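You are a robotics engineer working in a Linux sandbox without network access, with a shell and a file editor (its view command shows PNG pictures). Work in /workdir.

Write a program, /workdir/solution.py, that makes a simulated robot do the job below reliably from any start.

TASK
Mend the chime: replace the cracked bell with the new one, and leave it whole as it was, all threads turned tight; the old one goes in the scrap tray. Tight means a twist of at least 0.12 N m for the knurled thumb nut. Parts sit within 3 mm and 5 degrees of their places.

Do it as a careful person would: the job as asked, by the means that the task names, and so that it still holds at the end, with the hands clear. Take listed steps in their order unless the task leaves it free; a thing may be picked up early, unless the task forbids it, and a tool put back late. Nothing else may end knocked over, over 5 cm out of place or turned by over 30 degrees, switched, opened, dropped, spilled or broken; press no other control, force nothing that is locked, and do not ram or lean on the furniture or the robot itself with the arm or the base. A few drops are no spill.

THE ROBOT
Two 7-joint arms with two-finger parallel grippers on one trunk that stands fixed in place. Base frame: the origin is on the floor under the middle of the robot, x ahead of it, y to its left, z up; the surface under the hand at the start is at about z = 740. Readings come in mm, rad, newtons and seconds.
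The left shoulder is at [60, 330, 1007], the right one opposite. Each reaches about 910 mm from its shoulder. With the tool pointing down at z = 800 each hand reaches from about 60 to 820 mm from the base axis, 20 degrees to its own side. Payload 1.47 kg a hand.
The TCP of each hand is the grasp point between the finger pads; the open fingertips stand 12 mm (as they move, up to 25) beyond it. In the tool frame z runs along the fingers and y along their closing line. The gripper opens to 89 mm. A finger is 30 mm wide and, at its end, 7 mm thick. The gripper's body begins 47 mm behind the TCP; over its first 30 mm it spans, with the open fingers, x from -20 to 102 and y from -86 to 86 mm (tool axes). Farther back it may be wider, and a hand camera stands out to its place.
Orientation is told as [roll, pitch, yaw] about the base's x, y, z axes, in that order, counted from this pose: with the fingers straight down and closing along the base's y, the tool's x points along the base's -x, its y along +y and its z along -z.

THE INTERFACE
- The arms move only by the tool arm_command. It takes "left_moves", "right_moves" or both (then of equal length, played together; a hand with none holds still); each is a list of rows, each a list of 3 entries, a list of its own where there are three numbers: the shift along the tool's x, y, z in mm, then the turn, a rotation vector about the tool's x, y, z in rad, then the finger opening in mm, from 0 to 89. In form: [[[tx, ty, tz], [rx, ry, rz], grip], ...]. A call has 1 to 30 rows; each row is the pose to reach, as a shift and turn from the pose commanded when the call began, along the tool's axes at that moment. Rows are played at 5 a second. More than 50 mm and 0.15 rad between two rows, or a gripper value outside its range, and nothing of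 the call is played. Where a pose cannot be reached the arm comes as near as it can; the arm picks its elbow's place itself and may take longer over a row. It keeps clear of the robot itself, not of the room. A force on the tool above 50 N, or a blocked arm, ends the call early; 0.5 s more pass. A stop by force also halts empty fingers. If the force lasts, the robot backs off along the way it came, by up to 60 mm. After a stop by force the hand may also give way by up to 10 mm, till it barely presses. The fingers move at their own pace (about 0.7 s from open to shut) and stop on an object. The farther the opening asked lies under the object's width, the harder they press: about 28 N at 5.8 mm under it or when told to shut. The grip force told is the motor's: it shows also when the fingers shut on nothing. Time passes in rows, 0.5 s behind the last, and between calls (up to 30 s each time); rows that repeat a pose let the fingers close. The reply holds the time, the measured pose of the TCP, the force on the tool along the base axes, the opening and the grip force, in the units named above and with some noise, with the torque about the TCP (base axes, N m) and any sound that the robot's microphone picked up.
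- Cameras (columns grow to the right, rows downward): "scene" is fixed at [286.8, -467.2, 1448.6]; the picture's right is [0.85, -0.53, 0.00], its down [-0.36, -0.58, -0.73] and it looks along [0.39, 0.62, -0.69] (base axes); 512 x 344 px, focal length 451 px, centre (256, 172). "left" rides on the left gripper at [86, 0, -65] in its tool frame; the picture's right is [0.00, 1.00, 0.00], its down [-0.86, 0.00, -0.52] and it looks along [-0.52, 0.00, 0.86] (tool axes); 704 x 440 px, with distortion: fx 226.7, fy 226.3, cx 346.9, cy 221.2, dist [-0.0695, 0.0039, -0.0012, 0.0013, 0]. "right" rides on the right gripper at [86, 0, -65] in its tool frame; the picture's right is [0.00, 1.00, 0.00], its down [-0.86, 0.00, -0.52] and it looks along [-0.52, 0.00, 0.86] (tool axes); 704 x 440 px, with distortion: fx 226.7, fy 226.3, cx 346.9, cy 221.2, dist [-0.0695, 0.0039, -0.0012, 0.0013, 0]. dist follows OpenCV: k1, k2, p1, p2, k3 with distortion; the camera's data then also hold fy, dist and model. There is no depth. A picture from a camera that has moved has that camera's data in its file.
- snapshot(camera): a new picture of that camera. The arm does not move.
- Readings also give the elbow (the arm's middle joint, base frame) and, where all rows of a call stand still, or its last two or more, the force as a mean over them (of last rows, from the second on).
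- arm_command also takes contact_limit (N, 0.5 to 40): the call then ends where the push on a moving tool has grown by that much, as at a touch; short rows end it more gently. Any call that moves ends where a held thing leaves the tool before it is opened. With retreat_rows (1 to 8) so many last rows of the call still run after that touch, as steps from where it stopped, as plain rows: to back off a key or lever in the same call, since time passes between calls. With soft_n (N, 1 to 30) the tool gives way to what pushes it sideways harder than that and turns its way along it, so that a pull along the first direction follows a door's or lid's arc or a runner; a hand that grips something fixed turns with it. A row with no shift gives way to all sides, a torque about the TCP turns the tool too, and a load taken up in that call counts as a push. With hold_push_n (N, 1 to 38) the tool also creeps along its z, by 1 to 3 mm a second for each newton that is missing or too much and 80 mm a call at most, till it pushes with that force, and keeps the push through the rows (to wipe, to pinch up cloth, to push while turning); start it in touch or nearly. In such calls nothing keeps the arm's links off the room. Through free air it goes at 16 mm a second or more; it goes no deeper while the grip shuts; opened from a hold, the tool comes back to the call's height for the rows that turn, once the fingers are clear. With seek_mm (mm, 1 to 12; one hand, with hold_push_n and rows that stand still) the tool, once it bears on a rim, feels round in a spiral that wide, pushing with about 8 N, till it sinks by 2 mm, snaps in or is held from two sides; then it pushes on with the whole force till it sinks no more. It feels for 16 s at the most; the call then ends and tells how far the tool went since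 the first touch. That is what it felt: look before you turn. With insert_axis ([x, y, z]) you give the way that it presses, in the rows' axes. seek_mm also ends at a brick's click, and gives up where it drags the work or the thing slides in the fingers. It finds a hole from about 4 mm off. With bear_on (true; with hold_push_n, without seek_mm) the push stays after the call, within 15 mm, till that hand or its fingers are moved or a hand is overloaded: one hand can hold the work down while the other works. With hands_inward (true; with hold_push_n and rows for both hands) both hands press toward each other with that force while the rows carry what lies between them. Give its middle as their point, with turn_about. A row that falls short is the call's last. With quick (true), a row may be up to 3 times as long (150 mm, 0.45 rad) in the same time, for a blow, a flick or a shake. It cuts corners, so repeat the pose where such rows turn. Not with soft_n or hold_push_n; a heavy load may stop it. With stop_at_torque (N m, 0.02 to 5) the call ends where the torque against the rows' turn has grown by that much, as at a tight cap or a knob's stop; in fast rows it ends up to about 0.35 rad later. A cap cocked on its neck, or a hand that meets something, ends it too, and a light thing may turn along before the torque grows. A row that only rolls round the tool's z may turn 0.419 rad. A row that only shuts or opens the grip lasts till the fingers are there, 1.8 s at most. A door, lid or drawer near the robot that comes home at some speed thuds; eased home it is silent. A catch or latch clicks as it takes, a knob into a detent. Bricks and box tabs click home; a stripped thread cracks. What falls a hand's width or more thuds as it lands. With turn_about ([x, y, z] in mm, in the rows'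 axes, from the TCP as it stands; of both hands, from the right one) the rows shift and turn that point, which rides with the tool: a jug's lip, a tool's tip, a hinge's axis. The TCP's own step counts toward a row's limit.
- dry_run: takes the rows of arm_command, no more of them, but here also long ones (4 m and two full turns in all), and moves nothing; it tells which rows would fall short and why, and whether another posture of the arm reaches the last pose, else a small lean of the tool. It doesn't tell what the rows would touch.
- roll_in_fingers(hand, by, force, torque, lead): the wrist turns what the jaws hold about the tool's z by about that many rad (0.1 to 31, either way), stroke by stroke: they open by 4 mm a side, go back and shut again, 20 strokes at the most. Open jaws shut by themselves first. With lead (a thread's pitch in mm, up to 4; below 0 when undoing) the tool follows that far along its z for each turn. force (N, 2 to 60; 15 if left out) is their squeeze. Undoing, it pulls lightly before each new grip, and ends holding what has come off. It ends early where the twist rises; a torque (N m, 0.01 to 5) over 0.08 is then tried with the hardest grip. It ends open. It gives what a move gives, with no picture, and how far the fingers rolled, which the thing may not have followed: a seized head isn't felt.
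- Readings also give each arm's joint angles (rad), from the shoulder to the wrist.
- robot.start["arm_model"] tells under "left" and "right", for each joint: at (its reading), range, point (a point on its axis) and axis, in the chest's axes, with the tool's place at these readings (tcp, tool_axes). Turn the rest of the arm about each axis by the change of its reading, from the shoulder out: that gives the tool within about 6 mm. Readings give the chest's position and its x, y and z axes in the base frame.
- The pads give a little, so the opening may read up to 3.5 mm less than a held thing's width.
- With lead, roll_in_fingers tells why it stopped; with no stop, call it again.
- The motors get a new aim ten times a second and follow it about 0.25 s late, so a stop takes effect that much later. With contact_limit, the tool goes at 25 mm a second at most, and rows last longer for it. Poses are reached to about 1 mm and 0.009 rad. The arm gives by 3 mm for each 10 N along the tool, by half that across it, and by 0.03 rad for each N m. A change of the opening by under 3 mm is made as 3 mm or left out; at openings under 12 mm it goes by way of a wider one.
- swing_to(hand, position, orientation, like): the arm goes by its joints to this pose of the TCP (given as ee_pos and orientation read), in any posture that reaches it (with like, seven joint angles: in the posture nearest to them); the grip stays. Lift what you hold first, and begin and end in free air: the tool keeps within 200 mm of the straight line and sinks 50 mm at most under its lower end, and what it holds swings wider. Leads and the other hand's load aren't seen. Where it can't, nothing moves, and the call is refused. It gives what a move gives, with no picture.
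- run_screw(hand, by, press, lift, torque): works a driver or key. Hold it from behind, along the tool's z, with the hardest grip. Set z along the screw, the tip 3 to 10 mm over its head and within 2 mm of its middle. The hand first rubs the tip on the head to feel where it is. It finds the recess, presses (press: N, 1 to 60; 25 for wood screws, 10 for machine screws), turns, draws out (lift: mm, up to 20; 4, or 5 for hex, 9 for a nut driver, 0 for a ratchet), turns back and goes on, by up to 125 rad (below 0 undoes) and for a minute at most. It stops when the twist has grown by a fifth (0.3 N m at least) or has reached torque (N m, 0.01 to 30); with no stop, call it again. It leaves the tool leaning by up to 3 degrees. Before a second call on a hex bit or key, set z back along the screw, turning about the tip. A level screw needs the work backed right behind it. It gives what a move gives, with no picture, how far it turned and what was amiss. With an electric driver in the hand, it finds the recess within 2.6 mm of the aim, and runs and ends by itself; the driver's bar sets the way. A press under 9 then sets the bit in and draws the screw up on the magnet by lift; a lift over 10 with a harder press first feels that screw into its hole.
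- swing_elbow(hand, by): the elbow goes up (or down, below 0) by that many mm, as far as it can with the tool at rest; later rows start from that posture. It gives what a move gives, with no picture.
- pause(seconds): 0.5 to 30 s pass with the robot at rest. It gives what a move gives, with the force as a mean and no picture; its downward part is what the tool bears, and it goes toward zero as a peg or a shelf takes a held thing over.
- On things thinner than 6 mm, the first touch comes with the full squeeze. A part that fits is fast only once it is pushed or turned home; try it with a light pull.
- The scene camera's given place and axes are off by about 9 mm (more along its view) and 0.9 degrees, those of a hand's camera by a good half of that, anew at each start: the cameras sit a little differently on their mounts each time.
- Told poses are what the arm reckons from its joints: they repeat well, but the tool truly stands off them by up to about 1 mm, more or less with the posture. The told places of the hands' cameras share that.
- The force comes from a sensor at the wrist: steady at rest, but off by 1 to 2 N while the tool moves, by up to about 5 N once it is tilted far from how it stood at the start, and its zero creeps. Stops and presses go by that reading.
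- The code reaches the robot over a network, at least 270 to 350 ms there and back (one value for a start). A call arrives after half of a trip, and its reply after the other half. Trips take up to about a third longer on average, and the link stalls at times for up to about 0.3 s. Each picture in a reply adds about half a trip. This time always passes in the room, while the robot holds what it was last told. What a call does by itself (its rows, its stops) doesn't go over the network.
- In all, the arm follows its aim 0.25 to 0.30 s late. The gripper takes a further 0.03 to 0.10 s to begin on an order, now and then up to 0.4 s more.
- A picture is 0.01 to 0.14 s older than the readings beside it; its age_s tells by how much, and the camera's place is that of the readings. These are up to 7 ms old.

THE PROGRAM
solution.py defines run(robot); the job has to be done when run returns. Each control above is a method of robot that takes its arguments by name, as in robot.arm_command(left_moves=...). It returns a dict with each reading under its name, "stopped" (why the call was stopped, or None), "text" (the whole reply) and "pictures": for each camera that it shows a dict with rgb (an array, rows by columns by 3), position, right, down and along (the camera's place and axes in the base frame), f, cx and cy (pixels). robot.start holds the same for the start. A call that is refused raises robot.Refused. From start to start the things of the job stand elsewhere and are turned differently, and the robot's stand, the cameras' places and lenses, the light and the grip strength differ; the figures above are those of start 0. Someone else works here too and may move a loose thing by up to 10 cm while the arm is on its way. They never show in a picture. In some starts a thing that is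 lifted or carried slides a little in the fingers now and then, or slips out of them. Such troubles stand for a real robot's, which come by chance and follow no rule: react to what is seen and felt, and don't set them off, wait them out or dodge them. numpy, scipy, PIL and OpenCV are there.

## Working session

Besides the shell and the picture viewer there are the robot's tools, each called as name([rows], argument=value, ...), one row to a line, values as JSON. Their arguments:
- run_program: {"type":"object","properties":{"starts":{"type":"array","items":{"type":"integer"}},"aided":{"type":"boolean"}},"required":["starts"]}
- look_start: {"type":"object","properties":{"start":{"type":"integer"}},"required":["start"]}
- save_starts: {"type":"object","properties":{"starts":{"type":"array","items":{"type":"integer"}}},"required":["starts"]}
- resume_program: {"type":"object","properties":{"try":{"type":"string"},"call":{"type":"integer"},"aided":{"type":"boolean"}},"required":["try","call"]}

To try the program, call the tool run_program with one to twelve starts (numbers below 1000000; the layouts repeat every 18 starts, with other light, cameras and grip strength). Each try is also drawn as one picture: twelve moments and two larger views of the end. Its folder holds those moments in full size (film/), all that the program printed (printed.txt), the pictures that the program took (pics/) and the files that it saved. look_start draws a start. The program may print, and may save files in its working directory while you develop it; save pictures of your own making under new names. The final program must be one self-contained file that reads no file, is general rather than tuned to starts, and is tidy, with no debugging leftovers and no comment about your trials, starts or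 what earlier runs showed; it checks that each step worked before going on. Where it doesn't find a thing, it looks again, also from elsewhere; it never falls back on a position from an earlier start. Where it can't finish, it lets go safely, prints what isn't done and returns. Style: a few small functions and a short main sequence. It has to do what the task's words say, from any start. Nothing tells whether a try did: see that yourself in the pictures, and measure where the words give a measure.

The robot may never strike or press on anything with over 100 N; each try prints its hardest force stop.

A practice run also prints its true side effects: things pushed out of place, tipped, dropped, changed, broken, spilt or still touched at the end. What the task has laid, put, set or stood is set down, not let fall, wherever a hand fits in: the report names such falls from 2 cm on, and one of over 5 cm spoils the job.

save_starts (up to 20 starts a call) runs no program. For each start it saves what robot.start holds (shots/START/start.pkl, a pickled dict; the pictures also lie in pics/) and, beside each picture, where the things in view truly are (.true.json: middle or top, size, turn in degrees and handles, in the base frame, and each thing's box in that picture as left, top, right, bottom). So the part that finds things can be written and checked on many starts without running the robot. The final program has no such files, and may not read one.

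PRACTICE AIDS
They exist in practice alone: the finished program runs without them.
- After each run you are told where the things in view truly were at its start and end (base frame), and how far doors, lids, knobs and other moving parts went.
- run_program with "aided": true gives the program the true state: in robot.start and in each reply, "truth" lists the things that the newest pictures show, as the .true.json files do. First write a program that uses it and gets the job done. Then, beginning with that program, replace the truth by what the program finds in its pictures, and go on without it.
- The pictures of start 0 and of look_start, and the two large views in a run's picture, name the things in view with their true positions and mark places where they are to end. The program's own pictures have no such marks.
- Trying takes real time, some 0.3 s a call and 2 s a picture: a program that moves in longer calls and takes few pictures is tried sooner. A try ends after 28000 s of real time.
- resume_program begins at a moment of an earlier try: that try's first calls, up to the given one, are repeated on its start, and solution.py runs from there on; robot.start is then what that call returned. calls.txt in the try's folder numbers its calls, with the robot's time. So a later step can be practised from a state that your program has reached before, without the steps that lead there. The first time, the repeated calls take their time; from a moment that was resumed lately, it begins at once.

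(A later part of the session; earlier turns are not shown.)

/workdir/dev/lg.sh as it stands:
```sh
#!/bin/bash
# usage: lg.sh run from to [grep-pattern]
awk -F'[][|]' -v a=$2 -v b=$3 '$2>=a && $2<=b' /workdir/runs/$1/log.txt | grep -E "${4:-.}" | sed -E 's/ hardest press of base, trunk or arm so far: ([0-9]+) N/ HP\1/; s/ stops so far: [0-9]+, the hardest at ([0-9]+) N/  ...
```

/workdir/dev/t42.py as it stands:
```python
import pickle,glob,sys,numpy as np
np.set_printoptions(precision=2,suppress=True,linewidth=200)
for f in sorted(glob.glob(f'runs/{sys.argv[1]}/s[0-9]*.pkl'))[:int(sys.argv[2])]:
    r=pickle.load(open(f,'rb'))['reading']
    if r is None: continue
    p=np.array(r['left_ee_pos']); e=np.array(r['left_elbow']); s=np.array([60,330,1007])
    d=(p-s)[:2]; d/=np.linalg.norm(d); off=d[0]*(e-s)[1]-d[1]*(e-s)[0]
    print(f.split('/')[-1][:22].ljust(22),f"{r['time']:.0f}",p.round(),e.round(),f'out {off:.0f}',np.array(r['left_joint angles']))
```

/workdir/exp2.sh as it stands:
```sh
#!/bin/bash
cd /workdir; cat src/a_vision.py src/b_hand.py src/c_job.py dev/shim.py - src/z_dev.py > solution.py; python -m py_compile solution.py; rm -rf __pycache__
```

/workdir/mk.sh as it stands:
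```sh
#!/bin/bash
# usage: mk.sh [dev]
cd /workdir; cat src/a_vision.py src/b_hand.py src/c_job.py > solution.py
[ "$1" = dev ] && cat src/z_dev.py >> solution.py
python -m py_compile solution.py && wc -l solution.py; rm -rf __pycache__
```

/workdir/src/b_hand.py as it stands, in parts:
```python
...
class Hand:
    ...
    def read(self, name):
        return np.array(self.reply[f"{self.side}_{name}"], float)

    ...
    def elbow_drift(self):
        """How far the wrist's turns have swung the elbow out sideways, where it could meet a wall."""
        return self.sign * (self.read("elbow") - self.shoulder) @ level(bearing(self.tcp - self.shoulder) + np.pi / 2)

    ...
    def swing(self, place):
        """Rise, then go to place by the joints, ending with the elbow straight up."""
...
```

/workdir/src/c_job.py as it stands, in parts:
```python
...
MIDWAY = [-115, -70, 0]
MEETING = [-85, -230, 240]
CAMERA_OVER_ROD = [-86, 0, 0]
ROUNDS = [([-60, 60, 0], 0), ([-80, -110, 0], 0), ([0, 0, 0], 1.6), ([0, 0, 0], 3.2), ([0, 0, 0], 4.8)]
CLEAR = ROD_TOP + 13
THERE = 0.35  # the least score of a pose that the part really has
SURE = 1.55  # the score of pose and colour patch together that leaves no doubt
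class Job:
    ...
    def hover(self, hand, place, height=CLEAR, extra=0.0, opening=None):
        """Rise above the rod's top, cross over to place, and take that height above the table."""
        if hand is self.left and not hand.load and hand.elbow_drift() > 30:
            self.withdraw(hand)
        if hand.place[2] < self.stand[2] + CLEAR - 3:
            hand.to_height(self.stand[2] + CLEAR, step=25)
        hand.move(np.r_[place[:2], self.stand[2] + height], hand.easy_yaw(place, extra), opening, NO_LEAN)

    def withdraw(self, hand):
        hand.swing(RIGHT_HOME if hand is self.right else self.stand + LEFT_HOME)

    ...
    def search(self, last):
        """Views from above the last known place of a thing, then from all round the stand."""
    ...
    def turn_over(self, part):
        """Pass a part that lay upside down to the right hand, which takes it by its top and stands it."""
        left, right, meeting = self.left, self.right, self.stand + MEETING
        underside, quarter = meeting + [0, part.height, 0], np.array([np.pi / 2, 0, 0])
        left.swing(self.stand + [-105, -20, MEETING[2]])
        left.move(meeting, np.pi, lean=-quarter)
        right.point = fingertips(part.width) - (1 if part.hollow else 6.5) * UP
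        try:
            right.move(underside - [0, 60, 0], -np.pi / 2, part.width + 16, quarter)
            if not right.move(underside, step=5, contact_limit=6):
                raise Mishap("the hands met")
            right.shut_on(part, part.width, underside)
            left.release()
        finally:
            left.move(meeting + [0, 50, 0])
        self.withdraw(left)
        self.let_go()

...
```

```bash
cd /workdir; grep -c leant runs/059_start4006/log.txt; W=150 dev/lg.sh 059_start4006 0 200 'mv|MISHAP' | grep -v 'settle\|release' | sed -E 's/ F \[[^]]*\]//; s/take_off>//; s/take>fetch>//; s/pick_up>_descend>//'
```

```text
0
[4|424] mv l fetch>locate>search>hover [539.6 -68.3 923.6] [-0.01 1.15 2.45] w 37.7 gf 0.0 el 195
[5|429] mv l fetch>locate>search>hover [541.9 -71.3 937.6] [-0.15 -0.12 0.21] w 37.7 gf 0.1 el 282
[6|431] mv l fetch>locate>search>hover [543.3 -72.3 938.4] [-0.01 0.01 -0.24] w 37.7 gf 0.0 el 257
[9|435] mv l fetch>descend>hover>withdraw>swing [543.2 -72.3 996. ] [-0.01 0. -0.24] w 37.7 gf 0.0 el 249
[10|437] mv l fetch>descend>hover>withdraw>swing [569.3 211. 1059.4] [-0. 0. 0.22] w 37.7 gf 0.0 el 314
[11|441] mv l fetch>descend>hover [540.1 -71.7 936.9] [0. 0. -0.24] w 41.5 gf 0.0 el 226
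[14|444] mv l fetch>descend>hover>withdraw>swing [540.1 -71.8 994.8] [0. -0. -0.24] w 41.5 gf 0.1 el 224
[15|446] mv l fetch>descend>hover>withdraw>swing [569.3 211.3 1059.2] [-0.01 0. 0.22] w 41.5 gf 0.1 el 314
[16|450] mv l fetch>descend>hover [540. -71.1 934.6] [0.01 0. -0.25] w 41.5 gf 0.0 el 225
[17|454] mv l fetch>descend>lower_to [539.9 -70.2 852.6] [0.01 0. -0.25] w 41.5 gf 0.0 el 221
[20|460] mv l fetch>descend>lower_to [539.9 -69.9 797.7] [0.01 0. -0.25] w 41.5 gf 0.0 el 214
[23|464] mv l fetch>pick_up>grasp>lower_to [539. -69.7 764.1] [0.01 0. -0.25] w 41.5 gf 0.0 el 209
[28|470] mv l fetch>pick_up>grasp>shut_on [540.2 -70.8 764.8] [0.01 0. -0.25] w 25.9 gf 23.5 el 209
[31|475] mv l park>hover [540.7 -71.8 936.1] [0.01 0. -0.25] w 25.7 gf 23.8 el 227
[32|477] mv l park>hover [566.5 48.1 936. ] [0.01 0. -0.04] w 0.0 gf 17.7 el 273 heard: thud row6: the held thing left the too
[32|477] MISHAP park>hover>move row6: the held thing left the tool
[34|480] mv l fetch>locate>search>hover [566.5 48.4 937.5] [-0. 0. -0.06] w 37.9 gf 0.1 el 274
[37|483] mv l fetch>descend>hover [560.5 14.8 937.9] [0.01 0. -0.11] w 42.0 gf 0.1 el 262
[40|486] mv l fetch>descend>hover [560.5 14.6 937.8] [0.01 0. -0.11] w 42.0 gf 0.1 el 262
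[41|491] mv l fetch>descend>lower_to [560.3 15.3 854.4] [0.01 0. -0.11] w 42.0 gf 0.0 el 257
[44|496] mv l fetch>descend>lower_to [560.5 15. 799.7] [0.01 0. -0.11] w 42.0 gf 0.1 el 250
[47|501] mv l fetch>pick_up>grasp>lower_to [560.4 15.2 765.3] [0.01 0. -0.11] w 42.0 gf 0.1 el 246
[53|508] mv l fetch>pick_up>grasp>shut_on [560.5 15.1 765.7] [0.01 0. -0.11] w 25.2 gf 23.5 el 246
[56|513] mv l park>hover [559.9 15.4 938.7] [0.01 0. -0.11] w 25.2 gf 24.6 el 266
[57|516] mv l park>hover [604.2 220.1 938.5] [-0. 0. 0.25] w 25.2 gf 23.6 el 316
[60|519] mv l park>hover [604.2 219.9 938.5] [-0. 0. 0.25] w 25.2 gf 23.7 el 316
[61|521] mv l park>set_down [604.4 220.1 785.8] [-0. 0. 0.25] w 25.2 gf 23.8 el 314
[62|526] mv l park>set_down [604.4 220.2 765.8] [-0. 0. 0.25] w 25.2 gf 23.5 el 313 row19: touch
[64|529] mv l park>set_down [604.2 220.1 811.1] [-0. 0. 0.25] w 38.4 gf 0.1 el 316
[67|533] mv l fetch>locate>search>hover [604.6 220.4 938.9] [-0. 0. 0.25] w 38.4 gf 0.1 el 319
[68|535] mv l fetch>locate>search>hover [604.6 220.3 938.6] [-0. 0. 0.25] w 38.4 gf 0.1 el 319
[71|538] mv l fetch>descend>hover [604.5 220.5 937.4] [0. -0. 0.25] w 42.5 gf 0.1 el 318
[74|542] mv l fetch>descend>hover [604.5 220.4 937.4] [0. -0. 0.85] w 42.5 gf 0.0 el 314
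[75|546] mv l fetch>descend>lower_to [604.8 221. 854.4] [0. -0. 0.85] w 42.5 gf 0.0 el 312
[78|552] mv l fetch>descend>lower_to [604.8 219.7 799.8] [0. -0. 0.85] w 42.5 gf 0.0 el 310
[80|553] MISHAP fetch>descend the thumb nut is no longer there
[81|556] mv l fetch>locate>search>hover [604.9 218.7 937.4] [0. -0. 0.85] w 42.5 gf 0.0 el 315
[82|558] mv l fetch>locate>search>hover [604.2 220.7 937.6] [0. -0. 0.26] w 42.5 gf 0.0 el 321
[85|563] mv l fetch>descend>hover [607.9 306.1 937.4] [0. -0. 0.41] w 42.5 gf 0.0 el 337
[88|568] mv l fetch>descend>hover [608.1 305.9 937.8] [0. 0. 1.8] w 42.5 gf 0.1 el 323
[89|572] mv l fetch>descend>lower_to [608.4 306.1 854.3] [0. 0. 1.8] w 42.5 gf 0.0 el 322
[92|578] mv l fetch>descend>lower_to [611.4 303.8 799.6] [0. 0. 1.8] w 42.5 gf 0.0 el 321
[95|582] mv l fetch>pick_up>grasp>lower_to [611.3 303.5 765.5] [0. 0. 1.8] w 42.5 gf 0.1 el 320
[101|590] mv l fetch>pick_up>grasp>shut_on [610.3 303.2 765.5] [0. 0. 1.8] w 25.2 gf 24.3 el 320
[104|595] mv l park>hover [610.8 302.8 939.2] [0. 0. 1.8] w 25.2 gf 23.8 el 324
[105|599] mv l park>hover [604. 219.5 938. ] [0. 0. 0.25] w 25.2 gf 24.0 el 320
[108|602] mv l park>hover [604.1 219.5 938.2] [0. 0. 0.25] w 25.2 gf 24.4 el 320
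[109|604] mv l park>set_down [604.4 219.7 785.8] [0. -0. 0.25] w 25.2 gf 23.7 el 314
[110|609] mv l park>set_down [604.8 219.7 765.5] [0. -0. 0.25] w 25.2 gf 24.1 el 314 row20: touch
[112|612] mv l park>set_down [604.6 219.9 810.7] [0. -0. 0.25] w 38.4 gf 0.0 el 316
[115|616] mv l withdraw>swing [604.7 219.4 996.3] [0. -0. 0.25] w 38.4 gf 0.1 el 319
[116|618] mv l withdraw>swing [569.4 210.4 1060.8] [0. -0. 0.22] w 38.4 gf 0.2 el 313
```

```bash
cd /workdir && python dev/t42.py 059_start4006 40 | cut -c1-130; echo; python dev/t42.py 056_start4004 26 | cut -c1-130; echo;  python dev/t42.py 048_start129 90 | awk 'NR%3==0' | cut -c1-130
```

```text
s001_x.pkl             421 [540. -68. 794.] [ 226.  131. 1154.] out -47 [ 0.93  0.88 -0.27  2.18 -0.02 -1.05  0.22]
s002_x.pkl             421 [540. -68. 794.] [ 226.  131. 1154.] out -47 [ 0.93  0.88 -0.27  2.18 -0.02 -1.05  0.22]
s003_search.pkl        432 [543. -72. 938.] [ 273.  257. 1202.] out 80 [ 0.16  0.73  0.82  1.3  -0.52  1.33 -2.41]
s004_grasp_yaw.pkl     442 [540. -71. 937.] [ 236.  226. 1223.] out 33 [ 0.44  0.59  0.36  1.35 -0.21  1.24 -2.57]
s005_descend.pkl       456 [540. -70. 853.] [ 252.  221. 1207.] out 39 [ 0.44  0.67  0.35  1.47 -0.25  1.05 -2.55]
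s006_descend.pkl       461 [540. -70. 798.] [ 265.  214. 1189.] out 42 [ 0.44  0.74  0.33  1.51 -0.28  0.94 -2.53]
s007_grasp.pkl         466 [539. -70. 764.] [ 274.  209. 1176.] out 44 [ 0.45  0.8   0.32  1.52 -0.3   0.87 -2.52]
s008_note_hold.pkl     472 [540. -71. 765.] [ 274.  209. 1175.] out 44 [ 0.45  0.8   0.32  1.51 -0.3   0.88 -2.52]
s009_search.pkl        481 [566.  48. 937.] [ 213.  274. 1256.] out 25 [ 0.25  0.41  0.31  1.61 -0.13  1.15 -2.61]
s010_grasp_yaw.pkl     485 [560.  15. 938.] [ 220.  262. 1248.] out 28 [ 0.3   0.45  0.33  1.54 -0.16  1.17 -2.59]
s011_descend.pkl       492 [560.  15. 855.] [ 240.  257. 1232.] out 34 [ 0.3   0.54  0.32  1.66 -0.2   0.98 -2.56]
s012_descend.pkl       498 [561.  15. 800.] [ 258.  250. 1215.] out 38 [ 0.31  0.63  0.3   1.69 -0.24  0.86 -2.54]
s013_grasp.pkl         502 [560.  15. 766.] [ 269.  246. 1201.] out 40 [ 0.32  0.69  0.29  1.7  -0.26  0.79 -2.52]
s014_note_hold.pkl     510 [560.  15. 766.] [ 269.  246. 1201.] out 40 [ 0.32  0.69  0.29  1.7  -0.26  0.79 -2.52]
s015_park.pkl          517 [604. 220. 938.] [ 199.  316. 1270.] out 14 [ 0.03  0.31  0.19  1.73 -0.07  1.1  -2.65]
s016_set_down.pkl      530 [604. 220. 811.] [ 242.  316. 1242.] out 22 [ 0.02  0.48  0.2   1.87 -0.12  0.8  -2.61]
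s017_search.pkl        536 [605. 220. 939.] [ 199.  319. 1270.] out 17 [-0.01  0.31  0.23  1.73 -0.08  1.1  -2.64]
s018_grasp_yaw.pkl     539 [604. 220. 938.] [ 199.  318. 1270.] out 16 [-0.    0.31  0.23  1.73 -0.08  1.1  -2.64]
s019_descend.pkl       548 [605. 221. 854.] [ 224.  312. 1255.] out 15 [ 0.06  0.41  0.16  1.84 -0.08  0.9  -2.03]
s020_descend.pkl       553 [605. 220. 800.] [ 246.  310. 1239.] out 17 [ 0.06  0.5   0.15  1.87 -0.11  0.77 -2.02]
s021_search.pkl        560 [604. 221. 938.] [ 200.  321. 1270.] out 19 [-0.03  0.32  0.26  1.74 -0.09  1.1  -2.62]
s022_grasp_yaw.pkl     564 [608. 306. 937.] [ 193.  337. 1273.] out 13 [-0.13  0.29  0.2   1.77 -0.06  1.09 -2.65]
s023_descend.pkl       574 [608. 306. 855.] [ 219.  322. 1259.] out -1 [ 0.05  0.39 -0.01  1.87  0.01  0.89 -1.3 ]
s024_descend.pkl       579 [611. 304. 800.] [ 244.  321. 1241.] out -0 [ 0.05  0.49 -0.01  1.89  0.    0.76 -1.29]
s025_grasp.pkl         584 [611. 304. 766.] [ 259.  320. 1228.] out -1 [ 0.05  0.56 -0.    1.9   0.    0.69 -1.29]
s026_note_hold.pkl     592 [610. 303. 766.] [ 258.  320. 1229.] out -0 [ 0.05  0.55 -0.    1.91  0.    0.68 -1.29]
s027_park.pkl          600 [604. 220. 938.] [ 199.  320. 1270.] out 18 [-0.02  0.32  0.25  1.73 -0.09  1.1  -2.63]
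s028_set_down.pkl      613 [604. 220. 810.] [ 242.  316. 1242.] out 22 [ 0.02  0.49  0.2   1.87 -0.13  0.8  -2.6 ]

s001_find_stand.pkl    6 [ 600.  121. 1051.] [ 205.  280. 1262.] out 6 [ 0.3   0.36  0.09  1.33 -0.03  1.45 -2.67]
s002_calibrate.pkl     12 [671.  -8. 994.] [ 289.  208. 1152.] out 4 [ 0.47  0.89  0.09  0.68 -0.07  1.5  -2.67]
s003_calibrate.pkl     23 [672.  -9. 954.] [ 285.  179. 1129.] out -23 [ 0.69  0.99 -0.54  0.65  0.45  1.53  1.87]
s004_calibrate.pkl     29 [673.  -9. 944.] [ 292.  187. 1127.] out -13 [ 0.61  0.98 -0.3   0.65  0.26  1.5   0.33]
s005_calibrate.pkl     34 [673.  -9. 944.] [ 296.  196. 1129.] out -3 [ 0.53  0.97 -0.08  0.65  0.07  1.49 -1.11]
s006_calibrate.pkl     39 [673.  -9. 925.] [ 304.  199. 1116.] out 3 [ 0.48  1.02  0.07  0.62 -0.06  1.5  -2.68]
s007_over_stand.pkl    58 [671. -10. 937.] [ 301.  199. 1122.] out 3 [ 0.48  1.    0.08  0.62 -0.07  1.51 -2.68]
s008_note_hold.pkl     244 [671. -10. 923.] [ 297.  186. 1115.] out -11 [ 0.6   1.03 -0.28  0.62  0.24  1.52  2.81]
s009_park.pkl          259 [604. 220. 939.] [ 203.  336. 1268.] out 34 [-0.21  0.34  0.47  1.73 -0.16  1.11 -2.57]
s010_set_down.pkl      272 [604. 220. 811.] [ 248.  341. 1238.] out 48 [-0.17  0.52  0.41  1.87 -0.28  0.82 -2.49]
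s011_over_stand.pkl    279 [669. -10. 937.] [ 309.  213. 1121.] out 19 [ 0.35  1.02  0.47  0.64 -0.4   1.53 -2.57]
s012_note_hold.pkl     289 [670. -10. 905.] [ 311.  218. 1120.] out 24 [ 0.33  1.02  0.47  0.73 -0.41  1.46 -2.56]
s013_park.pkl          296 [570. 162. 939.] [ 188.  324. 1276.] out 34 [-0.17  0.28  0.54  1.81 -0.17  1.1  -2.58]
s014_set_down.pkl      308 [570. 163. 811.] [ 236.  329. 1247.] out 54 [-0.14  0.47  0.49  1.96 -0.3   0.78 -2.49]
s015_over_stand.pkl    315 [669.  -9. 936.] [ 308.  221. 1130.] out 25 [ 0.32  0.99  0.5   0.71 -0.41  1.49 -2.56]
s016_note_hold.pkl     325 [670. -10. 883.] [ 313.  224. 1122.] out 31 [ 0.3   1.02  0.49  0.81 -0.42  1.39 -2.54]
s017_search.pkl        335 [644.   6. 936.] [ 293.  250. 1175.] out 43 [ 0.22  0.82  0.53  1.02 -0.38  1.38 -2.52]
s018_search.pkl        338 [ 610.   50. 1023.] [ 254.  280. 1227.] out 44 [ 0.11  0.58  0.56  1.16 -0.3   1.48 -2.54]
s019_search.pkl        343 [ 588. -118. 1023.] [ 268.  189. 1166.] out 27 [ 0.48  0.85  0.56  0.73 -0.43  1.52 -2.55]
s020_search.pkl        350 [ 668.   -9. 1023.] [ 284.  221. 1170.] out 14 [ 0.39  0.82  0.29  0.73 -0.23  1.48 -1.01]
s021_search.pkl        355 [ 667.   -8. 1023.] [ 278.  212. 1172.] out 3 [ 0.48  0.81  0.07  0.74 -0.05  1.47  0.53]
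s022_search.pkl        361 [ 668.   -8. 1023.] [ 273.  202. 1171.] out -8 [ 0.57  0.81 -0.16  0.73  0.12  1.47  2.07]
s023_on_foot.pkl       366 [ 668.   -8. 1023.] [ 278.  212. 1172.] out 3 [ 0.48  0.81  0.07  0.74 -0.05  1.47  0.53]
s024_on_foot.pkl       370 [ 595.  -16. 1023.] [ 242.  218. 1214.] out 5 [ 0.53  0.62  0.07  1.01 -0.05  1.5   0.6 ]
s025_over_stand.pkl    379 [670. -10. 936.] [ 309.  217. 1124.] out 23 [ 0.34  1.01  0.5   0.67 -0.41  1.51 -2.56]
s026_search.pkl        394 [644.   6. 936.] [ 294.  249. 1172.] out 43 [ 0.23  0.83  0.53  1.   -0.39  1.4  -2.52]

s003_calibrate.pkl     21 [667. -12. 956.] [ 284.  181. 1134.] out -20 [ 0.67  0.97 -0.43  0.67  0.35  1.52  1.9 ]
s006_calibrate.pkl     37 [668. -13. 926.] [ 303.  203. 1123.] out 8 [ 0.45  1.    0.18  0.66 -0.15  1.49 -2.65]
s009_park.pkl          255 [605. 220. 939.] [ 203.  335. 1268.] out 33 [-0.2   0.34  0.46  1.73 -0.16  1.11 -2.58]
s012_note_hold.pkl     284 [671. -10. 905.] [ 312.  216. 1118.] out 23 [ 0.34  1.03  0.46  0.71 -0.4   1.47 -2.57]
s015_over_stand.pkl    310 [670. -10. 936.] [ 308.  218. 1127.] out 23 [ 0.33  0.99  0.49  0.69 -0.41  1.5  -2.56]
s018_set_down.pkl      339 [548.  68. 809.] [ 251.  301. 1234.] out 65 [ 0.01  0.55  0.54  1.86 -0.38  0.83 -2.44]
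s021_park.pkl          360 [623. 119. 939.] [ 248.  314. 1237.] out 51 [-0.06  0.53  0.55  1.48 -0.29  1.22 -2.52]
s024_note_hold.pkl     390 [671. -10. 858.] [ 317.  228. 1117.] out 36 [ 0.29  1.04  0.5   0.85 -0.44  1.34 -2.53]
s027_search.pkl        418 [ 583. -140.  936.] [ 279.  169. 1128.] out 27 [ 0.53  1.    0.54  0.7  -0.45  1.47 -2.55]
s030_descend.pkl       434 [ 584. -142.  798.] [ 296.  171. 1093.] out 40 [ 0.5   1.12  0.51  0.88 -0.48  1.23 -2.52]
s033_over_stand.pkl    452 [669. -10. 936.] [ 309.  216. 1124.] out 22 [ 0.34  1.01  0.48  0.66 -0.4   1.52 -2.57]
s036_search.pkl        478 [622. 120. 935.] [ 245.  312. 1240.] out 48 [-0.05  0.52  0.52  1.51 -0.27  1.19 -2.53]
s039_descend.pkl       494 [622. 119. 800.] [ 278.  300. 1207.] out 48 [ 0.05  0.67  0.38  1.65 -0.3   0.88 -1.9 ]
s042_over_stand.pkl    510 [671. -10. 938.] [ 309.  214. 1122.] out 20 [ 0.35  1.02  0.49  0.64 -0.41  1.53 -2.56]
s045_search.pkl        536 [548.  68. 938.] [ 206.  305. 1265.] out 47 [-0.04  0.36  0.62  1.73 -0.24  1.12 -2.53]
s048_descend.pkl       552 [549.  67. 797.] [ 256.  300. 1229.] out 67 [ 0.02  0.57  0.53  1.87 -0.39  0.81 -2.43]
s051_over_stand.pkl    567 [670. -10. 936.] [ 309.  217. 1124.] out 22 [ 0.33  1.01  0.5   0.66 -0.42  1.52 -2.56]
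s054_search.pkl        590 [570. 162. 935.] [ 190.  327. 1275.] out 38 [-0.2   0.29  0.58  1.82 -0.18  1.09 -2.56]
s057_descend.pkl       606 [570. 162. 799.] [ 244.  331. 1241.] out 59 [-0.14  0.5   0.5   1.95 -0.34  0.77 -2.45]
s060_over_stand.pkl    624 [671. -10. 938.] [ 310.  215. 1122.] out 21 [ 0.34  1.02  0.51  0.64 -0.43  1.53 -2.56]
s063_search.pkl        646 [605. 220. 938.] [ 206.  342. 1266.] out 41 [-0.27  0.35  0.54  1.72 -0.2   1.12 -2.55]
s066_descend.pkl       662 [605. 218. 799.] [ 253.  340. 1234.] out 49 [-0.15  0.54  0.39  1.87 -0.28  0.79 -1.9 ]
s069_over_stand.pkl    680 [669. -10. 938.] [ 309.  218. 1125.] out 23 [ 0.33  1.01  0.53  0.67 -0.45  1.52 -2.56]
```

```bash
cd /workdir && cp src_v4/b_hand.py src/b_hand.py && python - <<'EOF'
p='src/c_job.py'; s=open(p).read()
s=s.replace('''        if hand is self.left and not hand.load and hand.elbow_drift() > 30:
            self.withdraw(hand)
''','''        if hand is self.left and not hand.load and hand.read("joint angles")[2] > ELBOW_OUT:
            hand.swing(self.stand + CENTRE)
''')
s=s.replace('''MEETING = [-85, -230, 240]
''','''CENTRE = [-105, -20, 240]
MEETING = [-85, -230, 240]
''')
s=s.replace("left.swing(self.stand + [-105, -20, MEETING[2]])","left.swing(self.stand + CENTRE)")
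s=s.replace('''THERE = 0.35''','''ELBOW_OUT = 0.4  # the upper arm's roll at which the elbow is brought back up, to keep it off the wall
THERE = 0.35''')
open(p,'w').write(s)
EOF
diff -r src_v4 src; python - <<'EOF'
import re,glob,numpy as np
for f in sorted(glob.glob('/workdir/runs/*/log.txt')):
    t=open(f).read()
    m=re.search(r'mv l \S*lift_off>settle\S* \[\s*([-\d.]+)\s+([-\d.]+)',t)
    if not m: continue
    st=np.array([float(m[1]),float(m[2]),740]); g=None; part='?'
    for l in t.split('\n'):
        h=re.search(r'HOLD (\w+ ?\w*) point',l)
        if h: part=h[1]
        k=re.match(r'\[(\d+)\|\d+\] mv (\w) (\S+) \[\s*([-\d.]+)\s+([-\d.]+)\s+([-\d.]+)\s*\]',l)
        if not k: continue
        p=np.array([float(k[i]) for i in (4,5,6)])-st
        if 'shut_on' in k[3]: g=p
        if 'left the tool' in l and g is not None: print(f.split('/')[-2],part.ljust(14),'from',g.round(),'at',p.round(),'r',round(np.hypot(*p[:2])))
EOF
```

```text
diff -r src_v4/a_vision.py src/a_vision.py
91c91,92
< STAND = [drum(16, 20, 93, 0.8), dome(62, 23, 70), dome(69, 25.5, 44.5), dome(76, 28, 19), drum(110, 8)]
---
> FOOT = 55  # the radius of the stand's foot
> STAND = [drum(16, 20, 93, 0.8), dome(62, 23, 70), dome(69, 25.5, 44.5), dome(76, 28, 19), drum(2 * FOOT, 8)]
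diff -r src_v4/c_job.py src/c_job.py
10a11
> CENTRE = [-105, -20, 240]
11a13
> CAMERA_OVER_ROD = [-86, 0, 0]
13a16
> ELBOW_OUT = 0.4  # the upper arm's roll at which the elbow is brought back up, to keep it off the wall
32a36,37
>         if hand is self.left and not hand.load and hand.read("joint angles")[2] > ELBOW_OUT:
>             hand.swing(self.stand + CENTRE)
135a141,149
>     def on_foot(self, part):
>         """The pose of a part that is caught on the stand's grey foot, by its colour as seen from straight above."""
>         self.hover(self.left, self.stand + CAMERA_OVER_ROD, 260, 3.2)
>         cells, cues = self.left.look().chart(self.stand, self.stand[2] + 20)
>         band = np.abs(span(cells - self.stand) - FOOT + 6) < 5
>         side = cues[part.cue][band] @ (cells[band] - self.stand) / band.sum()
>         shows = span(side) > 1.2 and part.cue != "grey"
>         return Pose(self.stand + FOOT * level(bearing(side)), UP, shows * (SURE + 0.3))
> 
145a160,161
>         else:
>             best = max(best, self.on_foot(part), key=worth)
229a246,258
>     def clear_foot(self, part, place):
>         """Grip a part that is caught on the foot, leaning away from the stack, draw it out and put it on the table."""
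>         hand, inward = self.left, bearing(self.stand - place)
>         place = self.stand - FOOT * level(inward) + 4 * UP
>         extra = np.clip((inward - hand.easy_yaw(place) + 0.5) % (2 * np.pi) - 0.5, -0.2, 5.5)
>         hand.point = fingertips(part.width)
>         self.hover(hand, place, extra=extra, opening=part.width + 16)
>         hand.move(lean=0.25 * level(inward - np.pi / 2))
>         self.lower_to(hand, part, place, 2)
>         hand.shut_on(part, part.width, place)
>         hand.move(hand.place - 25 * level(inward) + 8 * UP, step=4)
>         self.let_go()
> 
234c263
<         left.swing(self.stand + [-105, -20, MEETING[2]])
---
>         left.swing(self.stand + CENTRE)
252a282,284
>             if span(place - self.stand) < FOOT + 5:
>                 self.clear_foot(part, place)
>                 continue
013_start27 collet         from [ -0.  -0. 166.] at [-146.   35.   47.] r 150
016_start49 smallest bell  from [  0.  -1. 144.] at [-50.  92. 198.] r 104
016_start49 smallest bell  from [-94. 188.  23.] at [-94. 188. 196.] r 210
016_start50 collet         from [  1.  -0. 164.] at [-69. 192.  45.] r 204
016_start50 smallest bell  from [-113.   73.   23.] at [-113.   73.  184.] r 135
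016_start52 collet         from [ -0.   0. 164.] at [-70. 188.  46.] r 201
016_start52 new bell       from [-123.  -59.   23.] at [-123.  -59.  196.] r 137
031_start55 cracked bell   from [ -32. -143.   22.] at [-92. -92. 194.] r 130
031_start56 thumb nut      from [  0.   0. 184.] at [-67. 126. 200.] r 143
031_start56 smallest bell  from [ -0.   1. 144.] at [-65. 121. 198.] r 138
031_start59 thumb nut      from [ -1.  -0. 184.] at [ -1.  -0. 199.] r 1
031_start60 collet         from [  0.   0. 166.] at [-70. 194. 200.] r 206
031_start60 cracked bell   from [  51. -271.   24.] at [  52. -270.  129.] r 275
031_start60 new bell       from [-115.  -70.   24.] at [-116.  -69.  123.] r 135
031_start62 cracked bell   from [ -30. -189.   23.] at [ -31. -188.  160.] r 190
032_start66 smallest bell  from [-115.   74.   24.] at [-115.   75.  118.] r 137
032_start67 cracked bell   from [  0.  -0. 117.] at [  0.   0. 153.] r 0
032_start67 cracked bell   from [  0.  -0. 117.] at [-19. 111. 256.] r 113
032_start71 cracked bell   from [ -79. -287.   23.] at [ -97. -177.  196.] r 202
036_start52 cracked bell   from [ 43. 248.  25.] at [ 41. 248.  77.] r 251
038_start55 cracked bell   from [ -32. -143.   22.] at [ -32. -143.  195.] r 146
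038_start55 smallest bell  from [-113.   73.   22.] at [-114.   73.  195.] r 136
039_start79 smallest bell  from [  1.   0. 144.] at [  0.  -0. 196.] r 0
039_start84 thumb nut      from [  1.  -0. 183.] at [-59. 110. 200.] r 125
039_start85 cracked bell   from [  30. -122.   23.] at [-112.  -72.  195.] r 133
041_start106 thumb nut      from [ -1.  -0. 183.] at [-55. 102. 199.] r 116
041_start117 thumb nut      from [ -1.  -0. 183.] at [-70. 130. 198.] r 148
041_start117 thumb nut      from [-116.  -71.   26.] at [-116.  -71.  126.] r 136
041_start117 thumb nut      from [-138.  -15.   35.] at [-137.  -15.  105.] r 138
041_start117 thumb nut      from [-137.  -15.   35.] at [-137.  -14.  116.] r 138
041_start117 thumb nut      from [-137.  -15.   35.] at [-100.  -63.  271.] r 118
048_start136 smallest bell  from [ -0.   0. 144.] at [-119.   76.   43.] r 141
056_start4003 thumb nut      from [  1.   0. 184.] at [-25.  86. 199.] r 89
056_start4004 smallest bell  from [ -1.  -0. 143.] at [-27.  16. 196.] r 31
056_start4006 thumb nut      from [-19.  86.  26.] at [-42. 156. 198.] r 161
```

```bash
cd /workdir && ./mk.sh && cp solution.py dev/final_v5.py && awk 'length>120' solution.py | wc -l; python -m pyflakes solution.py 2>/dev/null; grep -n "print\|open(" solution.py
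```

```text
923 solution.py
0
626:        footprint = np.array([[x - hand.point[0], side * (part.width / 2 + y), 0]
634:            blocked = np.sum(~cues["bare"][tuple(np.int32(axes[:2] @ footprint.T / CELL + len(cells) / 2))])
920:        print(f"Gave up: {reason}. Not done:", ", ".join(f"{verb} the {part.name}" for verb, _, part in todo))
```

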